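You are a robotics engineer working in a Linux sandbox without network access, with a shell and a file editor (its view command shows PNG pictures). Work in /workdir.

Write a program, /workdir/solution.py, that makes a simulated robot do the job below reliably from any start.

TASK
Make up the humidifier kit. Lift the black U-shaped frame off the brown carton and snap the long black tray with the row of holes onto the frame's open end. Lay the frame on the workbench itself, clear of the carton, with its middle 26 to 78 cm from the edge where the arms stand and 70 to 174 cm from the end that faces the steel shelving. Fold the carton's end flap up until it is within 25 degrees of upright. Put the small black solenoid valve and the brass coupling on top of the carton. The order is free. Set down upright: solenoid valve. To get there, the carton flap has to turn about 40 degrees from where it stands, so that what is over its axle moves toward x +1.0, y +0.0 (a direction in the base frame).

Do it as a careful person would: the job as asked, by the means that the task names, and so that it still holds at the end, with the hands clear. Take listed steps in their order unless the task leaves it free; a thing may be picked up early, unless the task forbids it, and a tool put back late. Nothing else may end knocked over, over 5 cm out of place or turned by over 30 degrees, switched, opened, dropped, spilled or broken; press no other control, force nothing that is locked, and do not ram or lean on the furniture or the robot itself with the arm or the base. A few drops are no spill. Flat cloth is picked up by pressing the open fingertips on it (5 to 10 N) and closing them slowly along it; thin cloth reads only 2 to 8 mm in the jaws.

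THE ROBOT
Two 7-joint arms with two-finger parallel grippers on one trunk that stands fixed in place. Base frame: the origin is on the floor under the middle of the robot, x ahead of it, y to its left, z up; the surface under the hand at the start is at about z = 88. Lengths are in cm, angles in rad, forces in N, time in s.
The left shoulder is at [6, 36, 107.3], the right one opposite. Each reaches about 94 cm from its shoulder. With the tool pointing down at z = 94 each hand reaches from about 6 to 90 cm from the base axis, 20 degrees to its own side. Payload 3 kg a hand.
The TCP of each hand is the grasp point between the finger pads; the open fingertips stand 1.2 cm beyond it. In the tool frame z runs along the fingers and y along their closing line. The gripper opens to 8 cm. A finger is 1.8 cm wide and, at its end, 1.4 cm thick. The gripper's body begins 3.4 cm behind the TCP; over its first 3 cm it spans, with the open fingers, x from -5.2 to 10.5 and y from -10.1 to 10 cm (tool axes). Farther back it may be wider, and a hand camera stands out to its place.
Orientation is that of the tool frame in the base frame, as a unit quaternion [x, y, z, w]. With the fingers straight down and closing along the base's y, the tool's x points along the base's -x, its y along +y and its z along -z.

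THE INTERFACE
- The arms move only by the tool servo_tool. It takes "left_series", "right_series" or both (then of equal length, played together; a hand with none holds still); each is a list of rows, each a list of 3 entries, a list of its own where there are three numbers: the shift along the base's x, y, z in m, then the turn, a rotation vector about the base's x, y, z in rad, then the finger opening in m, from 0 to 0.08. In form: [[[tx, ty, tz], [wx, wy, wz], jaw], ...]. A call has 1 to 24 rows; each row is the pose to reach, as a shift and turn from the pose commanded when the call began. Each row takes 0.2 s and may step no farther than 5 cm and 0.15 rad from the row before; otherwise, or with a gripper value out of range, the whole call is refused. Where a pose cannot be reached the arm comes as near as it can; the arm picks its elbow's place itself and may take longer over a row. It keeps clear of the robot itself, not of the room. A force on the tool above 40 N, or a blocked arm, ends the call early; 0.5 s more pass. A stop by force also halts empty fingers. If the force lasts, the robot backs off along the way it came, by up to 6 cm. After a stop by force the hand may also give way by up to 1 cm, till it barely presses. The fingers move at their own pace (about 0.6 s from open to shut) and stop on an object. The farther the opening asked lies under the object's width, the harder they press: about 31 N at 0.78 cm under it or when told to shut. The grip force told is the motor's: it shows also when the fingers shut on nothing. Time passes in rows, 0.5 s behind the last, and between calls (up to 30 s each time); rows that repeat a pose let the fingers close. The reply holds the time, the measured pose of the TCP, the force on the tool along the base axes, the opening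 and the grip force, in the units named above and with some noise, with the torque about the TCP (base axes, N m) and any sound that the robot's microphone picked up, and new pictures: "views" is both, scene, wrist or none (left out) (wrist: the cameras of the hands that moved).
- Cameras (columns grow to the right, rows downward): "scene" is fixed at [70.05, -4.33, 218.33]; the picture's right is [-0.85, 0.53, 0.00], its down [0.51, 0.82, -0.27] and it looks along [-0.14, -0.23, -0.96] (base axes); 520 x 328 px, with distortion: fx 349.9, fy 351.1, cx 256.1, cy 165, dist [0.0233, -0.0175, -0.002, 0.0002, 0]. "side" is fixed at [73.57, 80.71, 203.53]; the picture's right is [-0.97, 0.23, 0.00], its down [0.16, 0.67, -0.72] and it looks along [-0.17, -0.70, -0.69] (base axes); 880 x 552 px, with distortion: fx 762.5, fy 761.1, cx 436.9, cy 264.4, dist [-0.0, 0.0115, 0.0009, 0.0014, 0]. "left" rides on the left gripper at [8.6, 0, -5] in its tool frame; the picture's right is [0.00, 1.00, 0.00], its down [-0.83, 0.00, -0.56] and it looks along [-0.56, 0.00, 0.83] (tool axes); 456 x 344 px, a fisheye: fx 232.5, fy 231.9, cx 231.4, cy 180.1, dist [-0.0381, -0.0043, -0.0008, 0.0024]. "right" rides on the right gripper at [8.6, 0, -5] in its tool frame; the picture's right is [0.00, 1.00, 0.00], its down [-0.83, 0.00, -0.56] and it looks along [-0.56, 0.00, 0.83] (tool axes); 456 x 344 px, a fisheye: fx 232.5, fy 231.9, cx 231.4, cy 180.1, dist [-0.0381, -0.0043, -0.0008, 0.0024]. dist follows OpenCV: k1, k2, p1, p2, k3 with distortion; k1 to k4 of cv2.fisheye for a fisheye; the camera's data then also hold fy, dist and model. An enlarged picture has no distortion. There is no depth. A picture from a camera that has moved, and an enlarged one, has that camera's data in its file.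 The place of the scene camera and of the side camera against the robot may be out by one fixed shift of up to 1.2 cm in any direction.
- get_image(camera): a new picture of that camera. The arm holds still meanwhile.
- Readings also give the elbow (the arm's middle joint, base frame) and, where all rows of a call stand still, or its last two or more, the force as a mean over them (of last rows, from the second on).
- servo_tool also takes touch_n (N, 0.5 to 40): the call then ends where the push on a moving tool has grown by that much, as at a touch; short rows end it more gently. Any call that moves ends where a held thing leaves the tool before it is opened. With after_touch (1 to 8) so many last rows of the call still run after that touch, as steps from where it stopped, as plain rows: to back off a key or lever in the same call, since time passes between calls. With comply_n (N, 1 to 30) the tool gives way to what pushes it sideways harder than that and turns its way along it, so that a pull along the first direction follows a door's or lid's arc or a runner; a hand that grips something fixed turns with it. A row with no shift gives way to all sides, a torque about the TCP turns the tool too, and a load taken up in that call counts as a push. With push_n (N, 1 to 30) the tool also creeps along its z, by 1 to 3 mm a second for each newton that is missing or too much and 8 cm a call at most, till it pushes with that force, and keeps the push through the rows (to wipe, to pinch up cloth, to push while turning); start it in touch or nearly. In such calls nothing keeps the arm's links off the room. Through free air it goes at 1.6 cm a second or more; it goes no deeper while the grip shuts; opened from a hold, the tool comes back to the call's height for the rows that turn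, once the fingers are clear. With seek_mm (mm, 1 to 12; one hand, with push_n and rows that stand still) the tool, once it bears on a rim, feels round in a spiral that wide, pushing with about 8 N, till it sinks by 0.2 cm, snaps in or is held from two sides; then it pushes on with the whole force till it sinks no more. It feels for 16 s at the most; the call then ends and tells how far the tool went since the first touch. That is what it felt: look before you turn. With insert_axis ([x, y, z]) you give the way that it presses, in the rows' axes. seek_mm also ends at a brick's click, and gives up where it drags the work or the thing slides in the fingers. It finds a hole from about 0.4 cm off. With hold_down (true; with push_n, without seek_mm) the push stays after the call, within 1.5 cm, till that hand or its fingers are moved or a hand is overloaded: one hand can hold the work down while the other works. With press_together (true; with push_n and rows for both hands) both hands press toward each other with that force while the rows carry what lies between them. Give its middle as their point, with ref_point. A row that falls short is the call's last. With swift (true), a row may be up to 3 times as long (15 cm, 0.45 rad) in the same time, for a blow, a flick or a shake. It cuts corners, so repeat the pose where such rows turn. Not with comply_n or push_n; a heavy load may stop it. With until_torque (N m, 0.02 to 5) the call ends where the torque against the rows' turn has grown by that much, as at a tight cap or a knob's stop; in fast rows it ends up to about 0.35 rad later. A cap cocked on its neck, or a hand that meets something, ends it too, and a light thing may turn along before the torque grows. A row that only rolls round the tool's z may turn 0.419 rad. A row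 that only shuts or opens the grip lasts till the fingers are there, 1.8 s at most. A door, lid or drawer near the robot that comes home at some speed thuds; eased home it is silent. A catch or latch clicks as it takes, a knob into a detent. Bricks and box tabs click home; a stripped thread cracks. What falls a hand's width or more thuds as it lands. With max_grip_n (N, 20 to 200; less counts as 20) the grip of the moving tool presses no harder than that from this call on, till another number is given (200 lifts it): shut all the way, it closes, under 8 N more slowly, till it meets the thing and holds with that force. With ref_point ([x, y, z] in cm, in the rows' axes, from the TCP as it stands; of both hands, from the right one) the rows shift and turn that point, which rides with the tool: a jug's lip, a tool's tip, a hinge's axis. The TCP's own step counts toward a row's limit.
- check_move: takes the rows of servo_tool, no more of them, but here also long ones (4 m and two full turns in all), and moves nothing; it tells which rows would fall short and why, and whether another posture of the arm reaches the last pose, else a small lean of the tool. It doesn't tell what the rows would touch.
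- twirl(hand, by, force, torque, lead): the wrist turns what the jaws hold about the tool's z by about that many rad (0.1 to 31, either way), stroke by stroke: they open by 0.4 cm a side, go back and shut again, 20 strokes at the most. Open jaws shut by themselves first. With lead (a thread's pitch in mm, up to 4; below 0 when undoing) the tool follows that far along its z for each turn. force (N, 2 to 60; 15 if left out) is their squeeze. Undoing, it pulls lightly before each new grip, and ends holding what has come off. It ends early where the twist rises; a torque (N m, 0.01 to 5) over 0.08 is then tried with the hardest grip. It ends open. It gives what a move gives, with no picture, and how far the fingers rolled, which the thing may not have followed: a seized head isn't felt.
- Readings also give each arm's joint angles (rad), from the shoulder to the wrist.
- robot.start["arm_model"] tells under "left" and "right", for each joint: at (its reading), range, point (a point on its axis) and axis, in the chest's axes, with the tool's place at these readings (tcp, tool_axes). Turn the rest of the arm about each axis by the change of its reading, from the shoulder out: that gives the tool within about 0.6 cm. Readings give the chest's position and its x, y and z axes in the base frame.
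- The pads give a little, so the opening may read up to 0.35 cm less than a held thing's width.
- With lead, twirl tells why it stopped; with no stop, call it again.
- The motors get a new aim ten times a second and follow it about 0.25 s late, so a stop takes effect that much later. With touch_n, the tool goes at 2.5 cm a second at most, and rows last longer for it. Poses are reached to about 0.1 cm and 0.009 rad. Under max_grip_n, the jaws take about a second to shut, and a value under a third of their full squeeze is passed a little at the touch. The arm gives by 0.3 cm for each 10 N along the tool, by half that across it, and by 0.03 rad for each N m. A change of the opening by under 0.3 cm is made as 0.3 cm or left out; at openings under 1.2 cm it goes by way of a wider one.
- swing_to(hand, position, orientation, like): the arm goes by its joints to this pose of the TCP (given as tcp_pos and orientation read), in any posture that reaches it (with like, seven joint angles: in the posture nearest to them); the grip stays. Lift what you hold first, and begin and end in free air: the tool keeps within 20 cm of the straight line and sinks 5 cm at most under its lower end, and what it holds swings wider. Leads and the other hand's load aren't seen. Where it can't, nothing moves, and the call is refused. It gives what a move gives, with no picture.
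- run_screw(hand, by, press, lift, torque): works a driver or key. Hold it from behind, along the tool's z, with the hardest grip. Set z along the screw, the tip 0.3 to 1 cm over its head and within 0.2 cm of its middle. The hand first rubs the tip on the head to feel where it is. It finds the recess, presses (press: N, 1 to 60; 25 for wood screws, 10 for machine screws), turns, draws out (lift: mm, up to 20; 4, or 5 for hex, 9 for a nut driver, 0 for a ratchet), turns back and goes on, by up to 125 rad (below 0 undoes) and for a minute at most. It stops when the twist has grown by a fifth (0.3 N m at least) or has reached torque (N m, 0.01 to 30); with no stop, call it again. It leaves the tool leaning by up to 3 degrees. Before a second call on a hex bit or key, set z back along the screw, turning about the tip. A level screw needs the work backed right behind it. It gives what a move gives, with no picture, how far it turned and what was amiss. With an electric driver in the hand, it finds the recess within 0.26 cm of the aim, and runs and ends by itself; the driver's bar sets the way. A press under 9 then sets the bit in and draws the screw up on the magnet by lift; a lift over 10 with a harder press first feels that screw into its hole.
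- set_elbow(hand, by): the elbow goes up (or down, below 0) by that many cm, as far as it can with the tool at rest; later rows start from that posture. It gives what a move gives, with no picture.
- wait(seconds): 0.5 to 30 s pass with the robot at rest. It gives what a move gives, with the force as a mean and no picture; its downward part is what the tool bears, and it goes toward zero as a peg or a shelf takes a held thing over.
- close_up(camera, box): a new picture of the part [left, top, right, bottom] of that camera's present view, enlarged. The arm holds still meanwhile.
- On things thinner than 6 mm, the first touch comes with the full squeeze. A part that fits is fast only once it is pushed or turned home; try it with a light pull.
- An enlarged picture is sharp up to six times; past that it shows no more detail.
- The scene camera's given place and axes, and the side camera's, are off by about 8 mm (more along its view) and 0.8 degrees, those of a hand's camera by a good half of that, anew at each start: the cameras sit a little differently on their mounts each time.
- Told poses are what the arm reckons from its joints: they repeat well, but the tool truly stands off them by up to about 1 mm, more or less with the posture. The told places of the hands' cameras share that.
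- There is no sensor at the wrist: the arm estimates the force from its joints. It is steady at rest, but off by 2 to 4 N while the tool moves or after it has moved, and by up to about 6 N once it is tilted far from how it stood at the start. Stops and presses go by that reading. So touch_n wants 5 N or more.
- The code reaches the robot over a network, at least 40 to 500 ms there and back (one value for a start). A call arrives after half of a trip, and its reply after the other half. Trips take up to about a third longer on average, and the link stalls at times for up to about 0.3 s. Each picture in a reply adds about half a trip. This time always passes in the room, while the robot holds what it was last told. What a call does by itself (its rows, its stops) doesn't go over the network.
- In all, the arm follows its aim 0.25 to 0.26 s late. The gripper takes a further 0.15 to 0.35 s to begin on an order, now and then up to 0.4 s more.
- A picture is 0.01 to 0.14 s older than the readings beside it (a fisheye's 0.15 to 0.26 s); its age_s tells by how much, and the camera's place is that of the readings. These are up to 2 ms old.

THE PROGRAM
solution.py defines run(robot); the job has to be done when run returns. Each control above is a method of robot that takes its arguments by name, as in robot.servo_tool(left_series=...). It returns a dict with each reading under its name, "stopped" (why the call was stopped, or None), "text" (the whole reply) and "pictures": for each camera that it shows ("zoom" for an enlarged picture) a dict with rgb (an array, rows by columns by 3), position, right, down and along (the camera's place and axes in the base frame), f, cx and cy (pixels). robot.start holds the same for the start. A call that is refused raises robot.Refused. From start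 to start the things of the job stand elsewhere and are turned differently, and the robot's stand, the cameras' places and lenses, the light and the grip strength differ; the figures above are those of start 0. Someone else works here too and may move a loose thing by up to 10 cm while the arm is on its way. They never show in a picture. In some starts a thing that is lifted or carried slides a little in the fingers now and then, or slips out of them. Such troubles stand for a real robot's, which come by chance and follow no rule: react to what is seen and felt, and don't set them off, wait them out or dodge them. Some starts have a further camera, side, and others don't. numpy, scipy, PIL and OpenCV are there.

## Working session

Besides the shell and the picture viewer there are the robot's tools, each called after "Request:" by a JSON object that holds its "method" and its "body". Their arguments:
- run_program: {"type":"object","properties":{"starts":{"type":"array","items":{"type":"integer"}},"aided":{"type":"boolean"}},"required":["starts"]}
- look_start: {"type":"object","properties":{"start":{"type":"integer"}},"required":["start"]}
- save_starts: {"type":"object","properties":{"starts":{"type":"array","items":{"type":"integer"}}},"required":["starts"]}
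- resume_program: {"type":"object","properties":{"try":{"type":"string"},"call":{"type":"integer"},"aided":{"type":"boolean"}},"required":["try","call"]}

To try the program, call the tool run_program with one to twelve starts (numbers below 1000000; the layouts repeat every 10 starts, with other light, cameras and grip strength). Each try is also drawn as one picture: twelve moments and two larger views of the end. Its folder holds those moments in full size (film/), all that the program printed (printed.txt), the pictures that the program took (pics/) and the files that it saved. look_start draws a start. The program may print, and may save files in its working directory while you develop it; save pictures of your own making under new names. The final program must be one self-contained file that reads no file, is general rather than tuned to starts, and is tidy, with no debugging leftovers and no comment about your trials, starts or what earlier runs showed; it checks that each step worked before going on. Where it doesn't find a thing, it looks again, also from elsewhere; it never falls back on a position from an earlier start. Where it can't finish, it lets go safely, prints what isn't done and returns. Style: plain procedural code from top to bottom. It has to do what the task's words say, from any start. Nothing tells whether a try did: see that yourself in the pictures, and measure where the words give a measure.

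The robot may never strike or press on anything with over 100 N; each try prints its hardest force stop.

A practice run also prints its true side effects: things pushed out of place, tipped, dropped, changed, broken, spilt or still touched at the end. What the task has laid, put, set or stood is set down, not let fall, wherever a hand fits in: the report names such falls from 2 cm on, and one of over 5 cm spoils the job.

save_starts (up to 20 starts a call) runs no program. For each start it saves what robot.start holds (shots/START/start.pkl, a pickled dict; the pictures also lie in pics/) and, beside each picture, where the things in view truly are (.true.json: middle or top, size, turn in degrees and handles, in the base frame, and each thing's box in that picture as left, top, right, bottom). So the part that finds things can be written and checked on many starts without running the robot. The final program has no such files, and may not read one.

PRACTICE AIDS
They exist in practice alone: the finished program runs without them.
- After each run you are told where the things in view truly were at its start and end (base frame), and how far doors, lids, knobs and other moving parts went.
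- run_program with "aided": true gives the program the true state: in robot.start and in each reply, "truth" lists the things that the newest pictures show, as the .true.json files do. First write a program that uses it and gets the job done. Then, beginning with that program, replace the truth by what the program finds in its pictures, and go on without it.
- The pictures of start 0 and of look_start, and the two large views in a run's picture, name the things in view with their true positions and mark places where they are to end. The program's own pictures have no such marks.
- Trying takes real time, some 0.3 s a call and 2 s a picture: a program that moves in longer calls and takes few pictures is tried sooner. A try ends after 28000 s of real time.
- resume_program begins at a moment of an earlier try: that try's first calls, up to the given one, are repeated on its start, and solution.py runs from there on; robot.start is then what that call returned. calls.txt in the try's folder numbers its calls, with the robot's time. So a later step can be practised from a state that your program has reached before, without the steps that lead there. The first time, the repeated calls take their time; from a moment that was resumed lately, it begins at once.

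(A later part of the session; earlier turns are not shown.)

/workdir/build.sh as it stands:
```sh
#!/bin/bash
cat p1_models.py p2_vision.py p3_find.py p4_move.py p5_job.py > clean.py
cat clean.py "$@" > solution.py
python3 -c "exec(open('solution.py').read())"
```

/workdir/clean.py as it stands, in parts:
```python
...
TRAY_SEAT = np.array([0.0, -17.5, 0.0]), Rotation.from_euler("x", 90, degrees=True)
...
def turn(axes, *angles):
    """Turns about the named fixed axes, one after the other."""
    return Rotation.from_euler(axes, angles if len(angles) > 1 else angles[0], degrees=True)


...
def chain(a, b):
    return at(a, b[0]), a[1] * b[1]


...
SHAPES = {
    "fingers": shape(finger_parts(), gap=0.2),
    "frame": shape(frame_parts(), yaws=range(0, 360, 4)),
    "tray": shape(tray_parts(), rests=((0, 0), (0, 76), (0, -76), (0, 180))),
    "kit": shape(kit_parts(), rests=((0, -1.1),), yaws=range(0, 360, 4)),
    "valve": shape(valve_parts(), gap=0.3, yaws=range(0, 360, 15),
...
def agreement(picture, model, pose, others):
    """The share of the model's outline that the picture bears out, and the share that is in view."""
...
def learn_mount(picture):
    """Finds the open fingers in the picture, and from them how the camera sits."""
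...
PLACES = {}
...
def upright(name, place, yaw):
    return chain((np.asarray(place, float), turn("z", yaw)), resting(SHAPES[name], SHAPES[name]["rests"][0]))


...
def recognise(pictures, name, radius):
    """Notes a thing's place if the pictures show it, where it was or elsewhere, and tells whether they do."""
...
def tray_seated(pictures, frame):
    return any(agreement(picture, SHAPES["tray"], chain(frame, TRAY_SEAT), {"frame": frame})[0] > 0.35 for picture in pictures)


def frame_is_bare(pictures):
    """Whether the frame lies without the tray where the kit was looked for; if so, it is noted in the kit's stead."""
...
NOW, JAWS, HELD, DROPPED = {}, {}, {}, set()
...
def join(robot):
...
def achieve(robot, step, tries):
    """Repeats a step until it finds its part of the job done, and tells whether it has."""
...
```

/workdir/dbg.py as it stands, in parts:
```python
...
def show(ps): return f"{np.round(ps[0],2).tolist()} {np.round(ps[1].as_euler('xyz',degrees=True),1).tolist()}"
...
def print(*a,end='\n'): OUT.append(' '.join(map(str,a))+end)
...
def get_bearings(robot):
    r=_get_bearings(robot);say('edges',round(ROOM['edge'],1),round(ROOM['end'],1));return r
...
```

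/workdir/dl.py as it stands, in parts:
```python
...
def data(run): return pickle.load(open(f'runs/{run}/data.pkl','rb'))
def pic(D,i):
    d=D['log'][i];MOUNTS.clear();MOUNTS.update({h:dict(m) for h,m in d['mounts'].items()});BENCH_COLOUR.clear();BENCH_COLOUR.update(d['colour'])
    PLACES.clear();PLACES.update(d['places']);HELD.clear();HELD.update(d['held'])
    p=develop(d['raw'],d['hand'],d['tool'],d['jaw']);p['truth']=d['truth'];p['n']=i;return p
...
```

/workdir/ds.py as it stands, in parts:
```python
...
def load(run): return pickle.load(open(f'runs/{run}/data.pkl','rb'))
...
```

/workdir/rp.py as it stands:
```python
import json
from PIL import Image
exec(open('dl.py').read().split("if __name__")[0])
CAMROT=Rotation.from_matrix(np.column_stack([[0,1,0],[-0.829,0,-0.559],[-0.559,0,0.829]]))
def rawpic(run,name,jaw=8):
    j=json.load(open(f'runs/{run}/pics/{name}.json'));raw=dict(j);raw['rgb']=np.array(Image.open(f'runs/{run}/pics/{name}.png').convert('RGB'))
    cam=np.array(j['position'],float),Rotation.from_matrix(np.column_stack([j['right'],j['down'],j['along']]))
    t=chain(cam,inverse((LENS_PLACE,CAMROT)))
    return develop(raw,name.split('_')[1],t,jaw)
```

Request:
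{"method": "resume_program", "body": {"try": "067_start81", "call": 177, "aided": true}}

```text
start 81: the program ran to its end; ended at 397 s after 126 calls; force stops 0; side effects: none; picture: runs/068_start81/film.png
truly, at the start (base frame, cm): new pad frame middle [48.0, -4.8, 95.8], turned 180.0 degrees; grey workbench top [77.0, -35.0, 88.0], turned -90.0 degrees; carton flap middle [26.1, -2.0, 89.7], turned to 45.0 degrees (shut 0.0, open 170.0); brass coupling middle [68.6, -58.8, 89.4], turned -162.0 degrees; water panel carton middle [45.1, -2.0, 90.5], turned 0.0 degrees; solenoid valve middle [74.4, -32.7, 90.9], turned -81.0 degrees; tuck tongue middle [25.1, -2.0, 91.9], turned to -0.0 degrees (shut 0.0, open 95.0); clean distribution tray middle [50.0, -35.0, 90.5], turned 0.0 degrees
truly, at the end (base frame, cm): new pad frame middle [79.9, 3.9, 91.2], turned 179.0 degrees; grey workbench top [77.0, -35.0, 88.0], turned -90.0 degrees; carton flap middle [27.1, -2.0, 90.3], turned to 18.5 degrees (shut 0.0, open 170.0); brass coupling middle [68.6, -58.8, 89.4], turned -162.0 degrees; water panel carton middle [45.3, -2.0, 90.5], turned 0.0 degrees; solenoid valve middle [74.4, -32.7, 90.9], turned -81.0 degrees; clean distribution tray middle [79.7, -13.6, 91.5], turned -1.0 degrees
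truly, parts that move: carton flap turns from 0 (shut) to 170 (open) degrees: 45 at the start, 18.5 to 45 on the way, 18.5 at the end; tuck tongue turns from 0 (shut) to 95 (open) degrees: -0 at the start, -0 to 0.1 on the way, 0.1 at the end; ink pad lid turns from 0 (shut) to 180 (open) degrees: 180 at the start, 180 to 180 on the way, 180 at the end; parcel scale tare button slides from 0 (shut) to 2 (open) mm: -0 at the start, -0 to -0 on the way, -0 at the end; power switch turns from 0 (shut) to 70 (open) degrees: 0 at the start, 0 to 0 on the way, 0 at the end; humidity dial turns from 0 (shut) to 270 (open) degrees: 0 at the start, 0 to 0 on the way, 0 at the end
SB the tray has come away with the hand 4.84
 err[0.03, -0.63, 0.2] y-7.0 t88 ['left', 'right'] ['carton', 'coupling', 'valve', 'frame', 'tray']
True
```

```bash
cd /workdir; cut -c1-190 runs/068_start81/log.txt
```

```text
[270|1|c10] down False 0.48 w 4.52
[273|1|c12] set tray [48.8, -30.0, 90.5] [0.0, 0.0, 0.0]
[288|4|c26] rec tray 13 True 0.73 [48.48, -29.86, 90.5] [0.0, 0.0, 0.2] err[-0.12, 0.04, -0.0] y0.0 t0 0s
[296|6|c34] air [0.78] delta [0.19, -0.02, -0.35] [0.6, 0.1, -0.2]  err[-0.1, 0.11, 0.13] y180.0 t90
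[304|7|c40] hover tray 0.47 [0.05, -0.1, 0.0]  err[-0.06, -0.06, 0.0] y0.0 t0
[312|7|c44] took tray w 4.5 g 45.9 slant 0 lean 0
[325|7|c58] slide (0.14, 0) True
[342|7|c75] press -1/35.26 4/35.18 9/35.12 6/35.17 13/35.12 18/35.14 21/35.15 22/35.11 23/35.03S 9/35.04 5/35.05 3/35.05
[342|7|c75] snapped
[358|7|c95] creep out True [0.0, 0.01, 0.0] z 104.59
[380|7|c104] down False 0.27 w 3.02
[383|7|c106] set kit [79.3, 4.0, 91.15] [-1.1, 0.0, 0.0]
[397|10|c126] rec kit 13 True 0.79 [79.77, 3.92, 91.14] [-1.1, 0.0, -0.7] err[-0.13, 0.02, -0.06] y179.0 t89 0s
[397|10|c126] real 254
```

```bash
cd /workdir; sed -n 185,205p runs/060_start81/calls.txt | sed 's/ s servo_tool//; s/ s check_move/c/' | tr '\n' ';'; cat > e35.py <<'EOF'
def tell(*a): __import__('sys').stdout.write(' '.join(map(str,a))+'\n')
def _run(robot):
    NOW.update(robot.start);JAWS.update(left=8,right=8)
    get_bearings(robot)
    tell({n:show(p) for n,p in PLACES.items()})
    PLACES['kit']=PLACES.pop('frame');PLACES.pop('tray',None)
    tell(achieve(robot,make_kit,6))
EOF
./build.sh dbg.py e35.py
```

```text
185 260.8;186 260.8c;187 265.8;188 267.5;189 268.9;190 270.7;191 270.8c;192 270.8c;193 270.9c;194 273.9;195 273.9c;196 274.9;197 275.0c;198 275.1c;199 275.2c;200 278.3;201 278.4c;202 279.4;203 279.5c;204 279.6c;205 279.6c;
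```

Request:
{"method": "resume_program", "body": {"try": "060_start81", "call": 200, "aided": true}}

```text
start 81: the program ran to its end; ended at 374 s after 68 calls; force stops 0; side effects: none; picture: runs/069_start81/film.png
truly, at the start (base frame, cm): new pad frame middle [48.0, -4.8, 95.8], turned 180.0 degrees; grey workbench top [77.0, -35.0, 88.0], turned -90.0 degrees; carton flap middle [26.1, -2.0, 89.7], turned to 45.0 degrees (shut 0.0, open 170.0); brass coupling middle [68.6, -58.8, 89.4], turned -162.0 degrees; water panel carton middle [45.1, -2.0, 90.5], turned 0.0 degrees; solenoid valve middle [74.4, -32.7, 90.9], turned -81.0 degrees; tuck tongue middle [25.1, -2.0, 91.9], turned to -0.0 degrees (shut 0.0, open 95.0); clean distribution tray middle [50.0, -35.0, 90.5], turned 0.0 degrees
truly, at the end (base frame, cm): new pad frame middle [79.5, -0.1, 91.2], turned -180.0 degrees; grey workbench top [77.0, -35.0, 88.0], turned -90.0 degrees; carton flap middle [27.1, -2.0, 90.3], turned to 18.5 degrees (shut 0.0, open 170.0); brass coupling middle [68.6, -58.8, 89.4], turned -162.0 degrees; water panel carton middle [45.3, -2.0, 90.5], turned 0.0 degrees; solenoid valve middle [74.4, -32.7, 90.9], turned -81.0 degrees; clean distribution tray middle [79.6, -17.6, 91.5], turned 0.0 degrees
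truly, parts that move: carton flap turns from 0 (shut) to 170 (open) degrees: 45 at the start, 18.5 to 45 on the way, 18.5 at the end; tuck tongue turns from 0 (shut) to 95 (open) degrees: -0 at the start, -0 to 0.1 on the way, 0.1 at the end; ink pad lid turns from 0 (shut) to 180 (open) degrees: 180 at the start, 180 to 180 on the way, 180 at the end; parcel scale tare button slides from 0 (shut) to 2 (open) mm: -0 at the start, -0 to -0 on the way, -0 at the end; spray bottle trigger turns from 0 (shut) to 20 (open) degrees: -0 at the start, -0 to -0 on the way, -0 at the end; power switch turns from 0 (shut) to 70 (open) degrees: 0 at the start, 0 to 0 on the way, 0 at the end; humidity dial turns from 0 (shut) to 270 (open) degrees: 0 at the start, 0 to 0 on the way, 0 at the end
{'frame': '[79.38, -0.19, 90.81] [-0.0, -0.0, 0.4]', 'carton': '[45.19, -2.01, 93.0] [-0.0, -0.0, -0.1]', 'coupling': '[68.33, -58.8, 89.3] [0.0, 0.0, 18.2]', 'tray': '[78.6, -17.58, 90.4] [-91.0, -0.0, -0.1]', 'valve': '[73.64, -32.84, 88.0] [0.0, -0.0, 99.8]'}
True
```

```bash
cd /workdir; ./build.sh; cat > t44.py <<'EOF'
exec(open('rp.py').read())
for n in ('008_left','010_right'): learn_mount(rawpic('060_start81',n))
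PLACES['carton']=(np.array([45.3,-2,93.0]),turn('z',0))
P=[rawpic('060_start81',f'{n}_left') for n in (223,229,237)]
for p in P: p['aim']=np.array([79.3,0,91.1])
PLACES['kit']=upright('kit',(79.3,0,88),0)
found=recognise(P,'kit',13) and tray_seated(P,PLACES['kit'])
print('bare frame:',found,frame_is_bare(P),{n:show(p) for n,p in PLACES.items()})
import glob,os
for run in sorted(glob.glob('runs/05[78]_*/data.pkl'))[:8]+['runs/067_start81/data.pkl']:
    D=pickle.load(open(run,'rb'))
    ev=[e for e in D['ev'] if e[0]=='recognise' and e[1]=='kit' and e[2]==13]
    if not ev: continue
    e=ev[0];P=[dict(pic(D,i),aim=a) for i,a in zip(e[3],e[4])];PLACES.clear();PLACES.update(e[5])
    found=recognise(P,'kit',13)
    print(run,found,[round(float(agreement(p,SHAPES['tray'],chain(PLACES['kit'],TRAY_SEAT),{'frame':PLACES['kit']})[0]),2) for p in P],frame_is_bare(P),list(PLACES))
EOF
time python3 t44.py
```

```text
bare frame: False True {'carton': ([45.3, -2.0, 93.0], [0.0, 0.0, 0.0]), 'frame': ([79.99, -0.04, 90.78], [0.0, 0.02, -0.12])}
runs/067_start81/data.pkl True [0.72, 0.74, 0.77] False ['carton', 'coupling', 'valve', 'kit']
real	0m44.057s
user	1m11.223s
sys	0m1.133s
```

```bash
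cd /workdir; grep -l "coupling slipped" runs/*/log.txt | while read f; do echo $f; grep -B4 -A1 "coupling slipped" $f | grep -E "hover coup|STOP|rec coupling|took coup" | sed -E 's/stopped in row ([0-9]+).*\[([^]]*)\]$/row \1 [\2]/' | cut -c1-150; done | head -120
```

```text
runs/015_start13/log.txt
[392|38|c220] rec coupling 13 True [0.86, 0.86, 0.86, 0.4, 0.9] [67.97, -75.3, 89.3] [-0.0, 0.0, 68.6] err[0.07, -0.1, -0.1] y-111.0 t0 2s
[400|39|c225] hover coupling 0.86 [-0.15, 0.07, -0.0]  err[-0.08, -0.02, -0.1] y-111.0 t0
[408|39|c229] took coupling w 5.2 g 23.9 slant 0
[410|39|c231] STOP right row 3 [67.79, -75.17, 96.6]
[427|42|c243] rec coupling 13 True [0.93, 0.93, 0.93, 0.43, 0.94] [67.91, -74.92, 89.3] [-0.0, 0.0, 73.3] err[0.11, -0.02, -0.1] y-106.0 t0 2s
[435|43|c248] hover coupling 0.87 [-0.23, 0.06, 0.0]  err[-0.12, 0.04, -0.1] y-106.0 t0
[443|43|c252] took coupling w 5.2 g 22.7 slant 0
[450|43|c255] STOP right row 23 [48.25, -22.81, 97.02]
[467|46|c265] rec coupling 13 True [0.94, 0.94, 0.94, 0.44, 0.94] [46.54, -27.19, 89.3] [-0.0, -0.0, 75.3] 2s
runs/020_start31/log.txt
[299|34|c184] rec coupling 13 True 0.92 [68.64, -58.82, 89.3] [0.0, -0.0, 18.3] err[0.04, -0.02, -0.1] y-162.0 t0 0s
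[304|35|c188] hover coupling 0.84 [-0.12, 0.15, -0.0]  err[-0.08, 0.14, -0.1] y-162.0 t0
[312|35|c192] took coupling w 5.2 g 24.7 slant 0
[317|35|c194] STOP right row 22 [49.64, -20.44, 97.75]
[332|38|c204] rec coupling 13 True [0.93, 0.42, 0.39, 0.94] [49.2, -24.91, 89.3] [0.0, 0.0, 80.1] err[0.1, -0.01, 0.0] y-100.0 t120 2s
runs/020_start37/log.txt
[292|34|c182] rec coupling 13 True 0.91 [38.65, -70.0, 89.3] [-0.0, -0.0, 133.5] err[-0.05, 0.0, -0.1] y134.0 t0 0s
[298|35|c186] hover coupling 0.84 [-0.04, -0.07, 0.0]  err[-0.09, -0.07, -0.1] y134.0 t0
[306|35|c190] took coupling w 5.19 g 22.5 slant 0
[310|35|c192] STOP right row 20 [39.57, -32.64, 92.85]
[327|38|c202] rec coupling 13 True [0.9, 0.42, 0.29, 0.92] [39.24, -38.24, 89.3] [-0.0, 0.0, 135.5] err[-0.06, -0.04, -0.1] y136.0 t0 2s
runs/023_start35/log.txt
[414|41|c221] rec coupling 13 True 0.91 [41.17, -72.74, 89.3] [0.0, 0.0, 66.8] err[-0.03, -0.04, -0.1] y-113.0 t0 0s
[422|42|c226] hover coupling 0.85 [-0.12, 0.09, 0.0]  err[-0.15, 0.04, -0.1] y-113.0 t0
[430|42|c230] took coupling w 5.2 g 34.1 slant 0 seat [-0.0, -0.0, 0.3] [-180.0, 0.0, 90.0] j4 2.358
[439|42|c233] STOP right row 9 [40.77, -6.42, 97.72]
[457|45|c243] rec coupling 13 True [0.9, 0.47, 0.56, 0.92] [40.62, -9.87, 89.3] [-0.0, 0.0, 130.0] err[-0.08, -0.07, -0.1] y-50.0 t0 2s
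runs/023_start37/log.txt
[326|38|c201] rec coupling 13 True [0.92, 0.33, 0.31, 0.91] [34.37, -76.32, 89.3] [0.0, 0.0, 143.3] err[-0.03, -0.02, -0.1] y143.0 t0 2s
[337|39|c206] hover coupling 0.81 [0.11, 0.15, 0.0]  err[0.08, 0.12, -0.1] y143.0 t0
[344|39|c210] took coupling w 5.19 g 38.3 slant 0 seat [-0.0, -0.0, 0.3] [-180.0, 0.0, -90.0] j4 2.41
[347|39|c213] STOP right row 10 [35.62, -59.9, 92.82]
[362|42|c223] rec coupling 13 True [0.9, 0.31, 0.39, 0.92] [35.18, -64.84, 89.3] [-0.0, 0.0, 161.6] err[-0.02, -0.14, -0.1] y161.0 t0 2s
[373|43|c228] hover coupling 0.8 [0.06, 0.21, -0.0]  err[0.04, 0.07, -0.1] y161.0 t0
[379|43|c232] took coupling w 5.22 g 37.7 slant 0 seat [-0.0, -0.0, 0.3] [-180.0, 0.0, -90.0] j4 2.679
[385|43|c234] STOP right row 24 [38.82, -16.45, 97.71]
[401|46|c244] rec coupling 13 True [0.9, 0.46, 0.4, 0.91] [40.04, -17.69, 89.3] [0.0, 0.0, 110.6] err[0.04, 0.01, -0.1] y-69.0 t0 2s
runs/023_start40/log.txt
[333|34|c191] rec coupling 13 True 0.86 [67.05, -82.88, 89.3] [-0.0, -0.0, 117.8] err[0.05, -0.08, -0.1] y117.0 t0 0s
[342|35|c196] hover coupling 0.85 [-0.12, 0.01, -0.0]  err[-0.07, -0.08, -0.1] y117.0 t0
[350|35|c200] took coupling w 5.19 g 35.8 slant 0 seat [-0.0, -0.0, 0.3] [-180.0, 0.0, 90.0] j4 1.1
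[358|35|c203] STOP right row 8 [50.76, -22.04, 97.66]
[376|38|c213] rec coupling 13 True [0.83, 0.39, 0.36, 0.87] [60.44, -24.09, 89.3] [-0.0, 0.0, 120.9] err[0.04, 0.01, 0.0] y121.0 t120 2s
runs/023_start42/log.txt
[297|34|c186] rec coupling 13 True 0.9 [36.04, -64.92, 89.3] [0.0, 0.0, 146.3] err[0.04, -0.02, -0.1] y-34.0 t0 0s
[306|35|c191] hover coupling 0.85 [0.08, 0.05, 0.0]  err[0.12, 0.03, -0.1] y-34.0 t0
[313|35|c195] took coupling w 5.21 g 37.2 slant 0 seat [-0.0, -0.0, 0.3] [-180.0, 0.0, -90.0] j4 2.655
[318|35|c197] STOP right row 24 [39.28, -17.67, 97.69]
[333|38|c207] rec coupling 13 False [0.33, 0.31, 0.33, 0.36]  2s
[371|45|c234] rec coupling 13 True 0.91 [58.72, -26.18, 89.3] [-0.0, 0.0, 54.5] err[0.12, 0.02, 0.0] y54.0 t120 0s
[379|46|c239] hover coupling 0.81 [-0.07, 0.03, 0.0]  err[0.05, 0.05, 0.0] y54.0 t120
[386|46|c243] took coupling w 2.17 g 37.3 slant 10 seat [-0.0, -0.0, 0.3] [180.0, 10.0, 180.0] j4 2.351
[388|46|c245] STOP right row 4 [56.53, -23.41, 96.82]
[405|49|c255] rec coupling 13 True [0.9, 0.36, 0.35, 0.91] [61.66, -24.78, 89.3] [-0.0, 0.0, 80.6] err[0.16, 0.02, 0.0] y81.0 t120 2s
runs/023_start44/log.txt
[338|34|c192] rec coupling 13 True 0.9 [32.9, -55.94, 89.3] [-0.0, 0.0, 144.5] err[0.1, -0.04, -0.1] y145.0 t0 0s
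[348|35|c197] hover coupling 0.76 [0.04, 0.07, -0.0]  err[0.14, 0.03, -0.1] y145.0 t0
[355|35|c201] took coupling w 5.21 g 34.4 slant 0 seat [-0.0, -0.0, 0.3] [-180.0, 0.0, -90.0] j4 2.909
[359|35|c203] STOP right row 17 [39.95, -25.03, 97.33]
[375|38|c213] rec coupling 13 True [0.86, 0.42, 0.32, 0.89] [33.66, -28.14, 89.3] [-0.0, 0.0, 58.5] err[-0.04, 0.06, 0.0] y-121.0 t120 4s
runs/029_start54/log.txt
[404|45|c249] rec coupling 13 True 0.89 [32.74, -55.9, 89.3] [-0.0, 0.0, 144.7] 0s
[413|46|c254] hover coupling 0.73 [0.07, 0.06, 0.0] 
[420|46|c258] took coupling w 5.21 g 34.0 slant 0 lean 0
[424|46|c260] STOP right row 18 [41.35, -23.39, 97.65]
[438|49|c270] rec coupling 13 True [0.9, 0.36, 0.35, 0.92] [41.95, -30.42, 89.3] [-0.0, 0.0, 56.2] 2s
runs/029_start55/log.txt
[533|55|c289] rec coupling 13 True 0.92 [41.33, -72.67, 89.3] [0.0, 0.0, 67.4] 0s
[541|56|c294] hover coupling 0.83 [-0.17, 0.11, 0.0] 
[549|56|c298] took coupling w 5.18 g 34.5 slant 0 lean 0
[555|56|c300] STOP right row 24 [40.63, -25.04, 92.75]
[576|59|c312] rec coupling 13 True [0.9, 0.49, 0.53, 0.91] [39.69, -28.97, 89.3] [0.0, -0.0, 98.9] 2s
runs/029_start57/log.txt
[390|41|c221] rec coupling 13 True 0.88 [38.67, -70.02, 89.3] [-0.0, 0.0, 133.4] 0s
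[399|42|c226] hover coupling 0.8 [-0.01, -0.05, 0.0] 
[406|42|c230] took coupling w 5.2 g 37.2 slant 0 lean 0
[412|42|c232] STOP right row 23 [39.58, -25.6, 92.77]
[433|45|c244] rec coupling 13 True [0.9, 0.43, 0.32, 0.94] [39.87, -30.68, 89.3] [-0.0, 0.0, 118.5] 2s
runs/029_start58/log.txt
[377|41|c222] rec coupling 13 True 0.91 [30.44, -63.95, 89.3] [0.0, -0.0, 52.2] 0s
[384|42|c227] hover coupling 0.82 [-0.13, 0.08, 0.0] 
[391|42|c231] took coupling w 5.22 g 0.0 slant 0 lean 0
[392|42|c233] STOP right row 1 [30.31, -63.88, 92.82]
[408|45|c243] rec coupling 13 True [0.92, 0.39, 0.38, 0.91] [31.5, -64.65, 89.3] [0.0, 0.0, 48.3] 2s
runs/030_start42/log.txt
[449|49|c269] rec coupling 13 True 0.9 [36.04, -64.92, 89.3] [0.0, 0.0, 146.3] err[0.04, -0.02, -0.1] y-34.0 t0 0s
[458|50|c274] hover coupling 0.79 [0.09, 0.07, 0.0]  err[0.14, 0.05, -0.1] y-34.0 t0
[467|50|c279] took coupling w 5.13 g 17.9 slant 0 lean 0
[471|50|c281] STOP right row 17 [38.29, -33.76, 92.74]
[487|53|c293] rec coupling 13 True [0.91, 0.33, 0.5, 0.92] [36.99, -38.44, 89.3] [0.0, 0.0, 34.0] err[0.09, -0.04, -0.0] y33.0 t61 3s
runs/030_start55/log.txt
[575|59|c310] rec coupling 13 True 0.92 [41.33, -72.71, 89.3] [0.0, 0.0, 67.1] err[0.13, -0.01, -0.1] y-113.0 t0 0s
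[583|60|c315] hover coupling 0.81 [-0.1, 0.1, 0.0]  err[0.04, 0.09, -0.1] y-113.0 t0
[592|60|c320] took coupling w 5.18 g 20.9 slant 0 lean 0
[595|60|c322] STOP right row 7 [41.15, -63.19, 92.88]
[613|63|c332] rec coupling 13 True [0.88, 0.48, 0.48, 0.91] [38.18, -66.38, 89.3] [0.0, 0.0, 105.1] err[0.08, 0.02, -0.1] y-75.0 t0 2s
runs/041_start61/log.txt
[674|59|c435] rec coupling 13 True 0.87 [68.61, -58.83, 89.3] [-0.0, -0.0, 18.0] 0s
[684|60|c441] hover coupling 0.87 [-0.07, 0.03, 0.0] 
[692|60|c445] took coupling w 5.22 g 30.7 slant 0 lean 0
[694|60|c447] STOP right row 9 [53.77, -58.83, 92.8]
[712|63|c460] rec coupling 13 True [0.93, 0.92, 0.56, 0.95] [59.27, -59.21, 89.3] [-0.0, 0.0, 14.2] 2s
[724|64|c466] hover coupling 0.86 [-0.06, 0.08, 0.0] 
[731|64|c470] took coupling w 5.22 g 31.1 slant 0 lean 0
[734|64|c472] STOP right row 7 [49.22, -59.14, 92.84]
[751|67|c485] rec coupling 13 True [0.89, 0.56, 0.53, 0.92] [53.03, -55.25, 89.3] [0.0, -0.0, 40.7] 2s
runs/041_start63/log.txt
[423|45|c291] rec coupling 13 True 0.91 [67.17, -66.96, 89.3] [0.0, -0.0, 67.8] 0s
[430|46|c297] hover coupling 0.8 [-0.21, 0.13, 0.0] 
[437|46|c301] took coupling w 5.2 g 36.3 slant 0 lean 0
[441|46|c303] STOP right row 16 [40.44, -66.79, 92.71]
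[461|49|c318] rec coupling 13 True 0.9 [40.26, -66.87, 89.3] [0.0, 0.0, 65.8] 0s
runs/041_start68/log.txt
[434|45|c289] rec coupling 13 True 0.89 [30.4, -63.96, 89.3] [0.0, 0.0, 52.0] 0s
[442|46|c295] hover coupling 0.86 [-0.1, 0.07, 0.0] 
[449|46|c299] took coupling w 5.2 g 36.7 slant 0 lean 0
[453|46|c303] STOP right row 7 [32.15, -54.15, 92.73]
[474|49|c318] rec coupling 13 True [0.85, 0.55, 0.3, 0.91] [28.76, -55.94, 89.3] [0.0, -0.0, 56.1] 2s
runs/056_start35/log.txt
```

```bash
cd /workdir; ./build.sh; cp solution.py final_v70.py; md5sum solution.py; wc -l solution.py; awk 'length>128' solution.py; python3 -m pyflakes solution.py 2>&1 | head; grep -n "open(\|pickle\|truth" solution.py
```

```text
19e9ff80c5a229911fbdf59897a2a21e  solution.py
1249 solution.py
python3.13: No module named pyflakes
```

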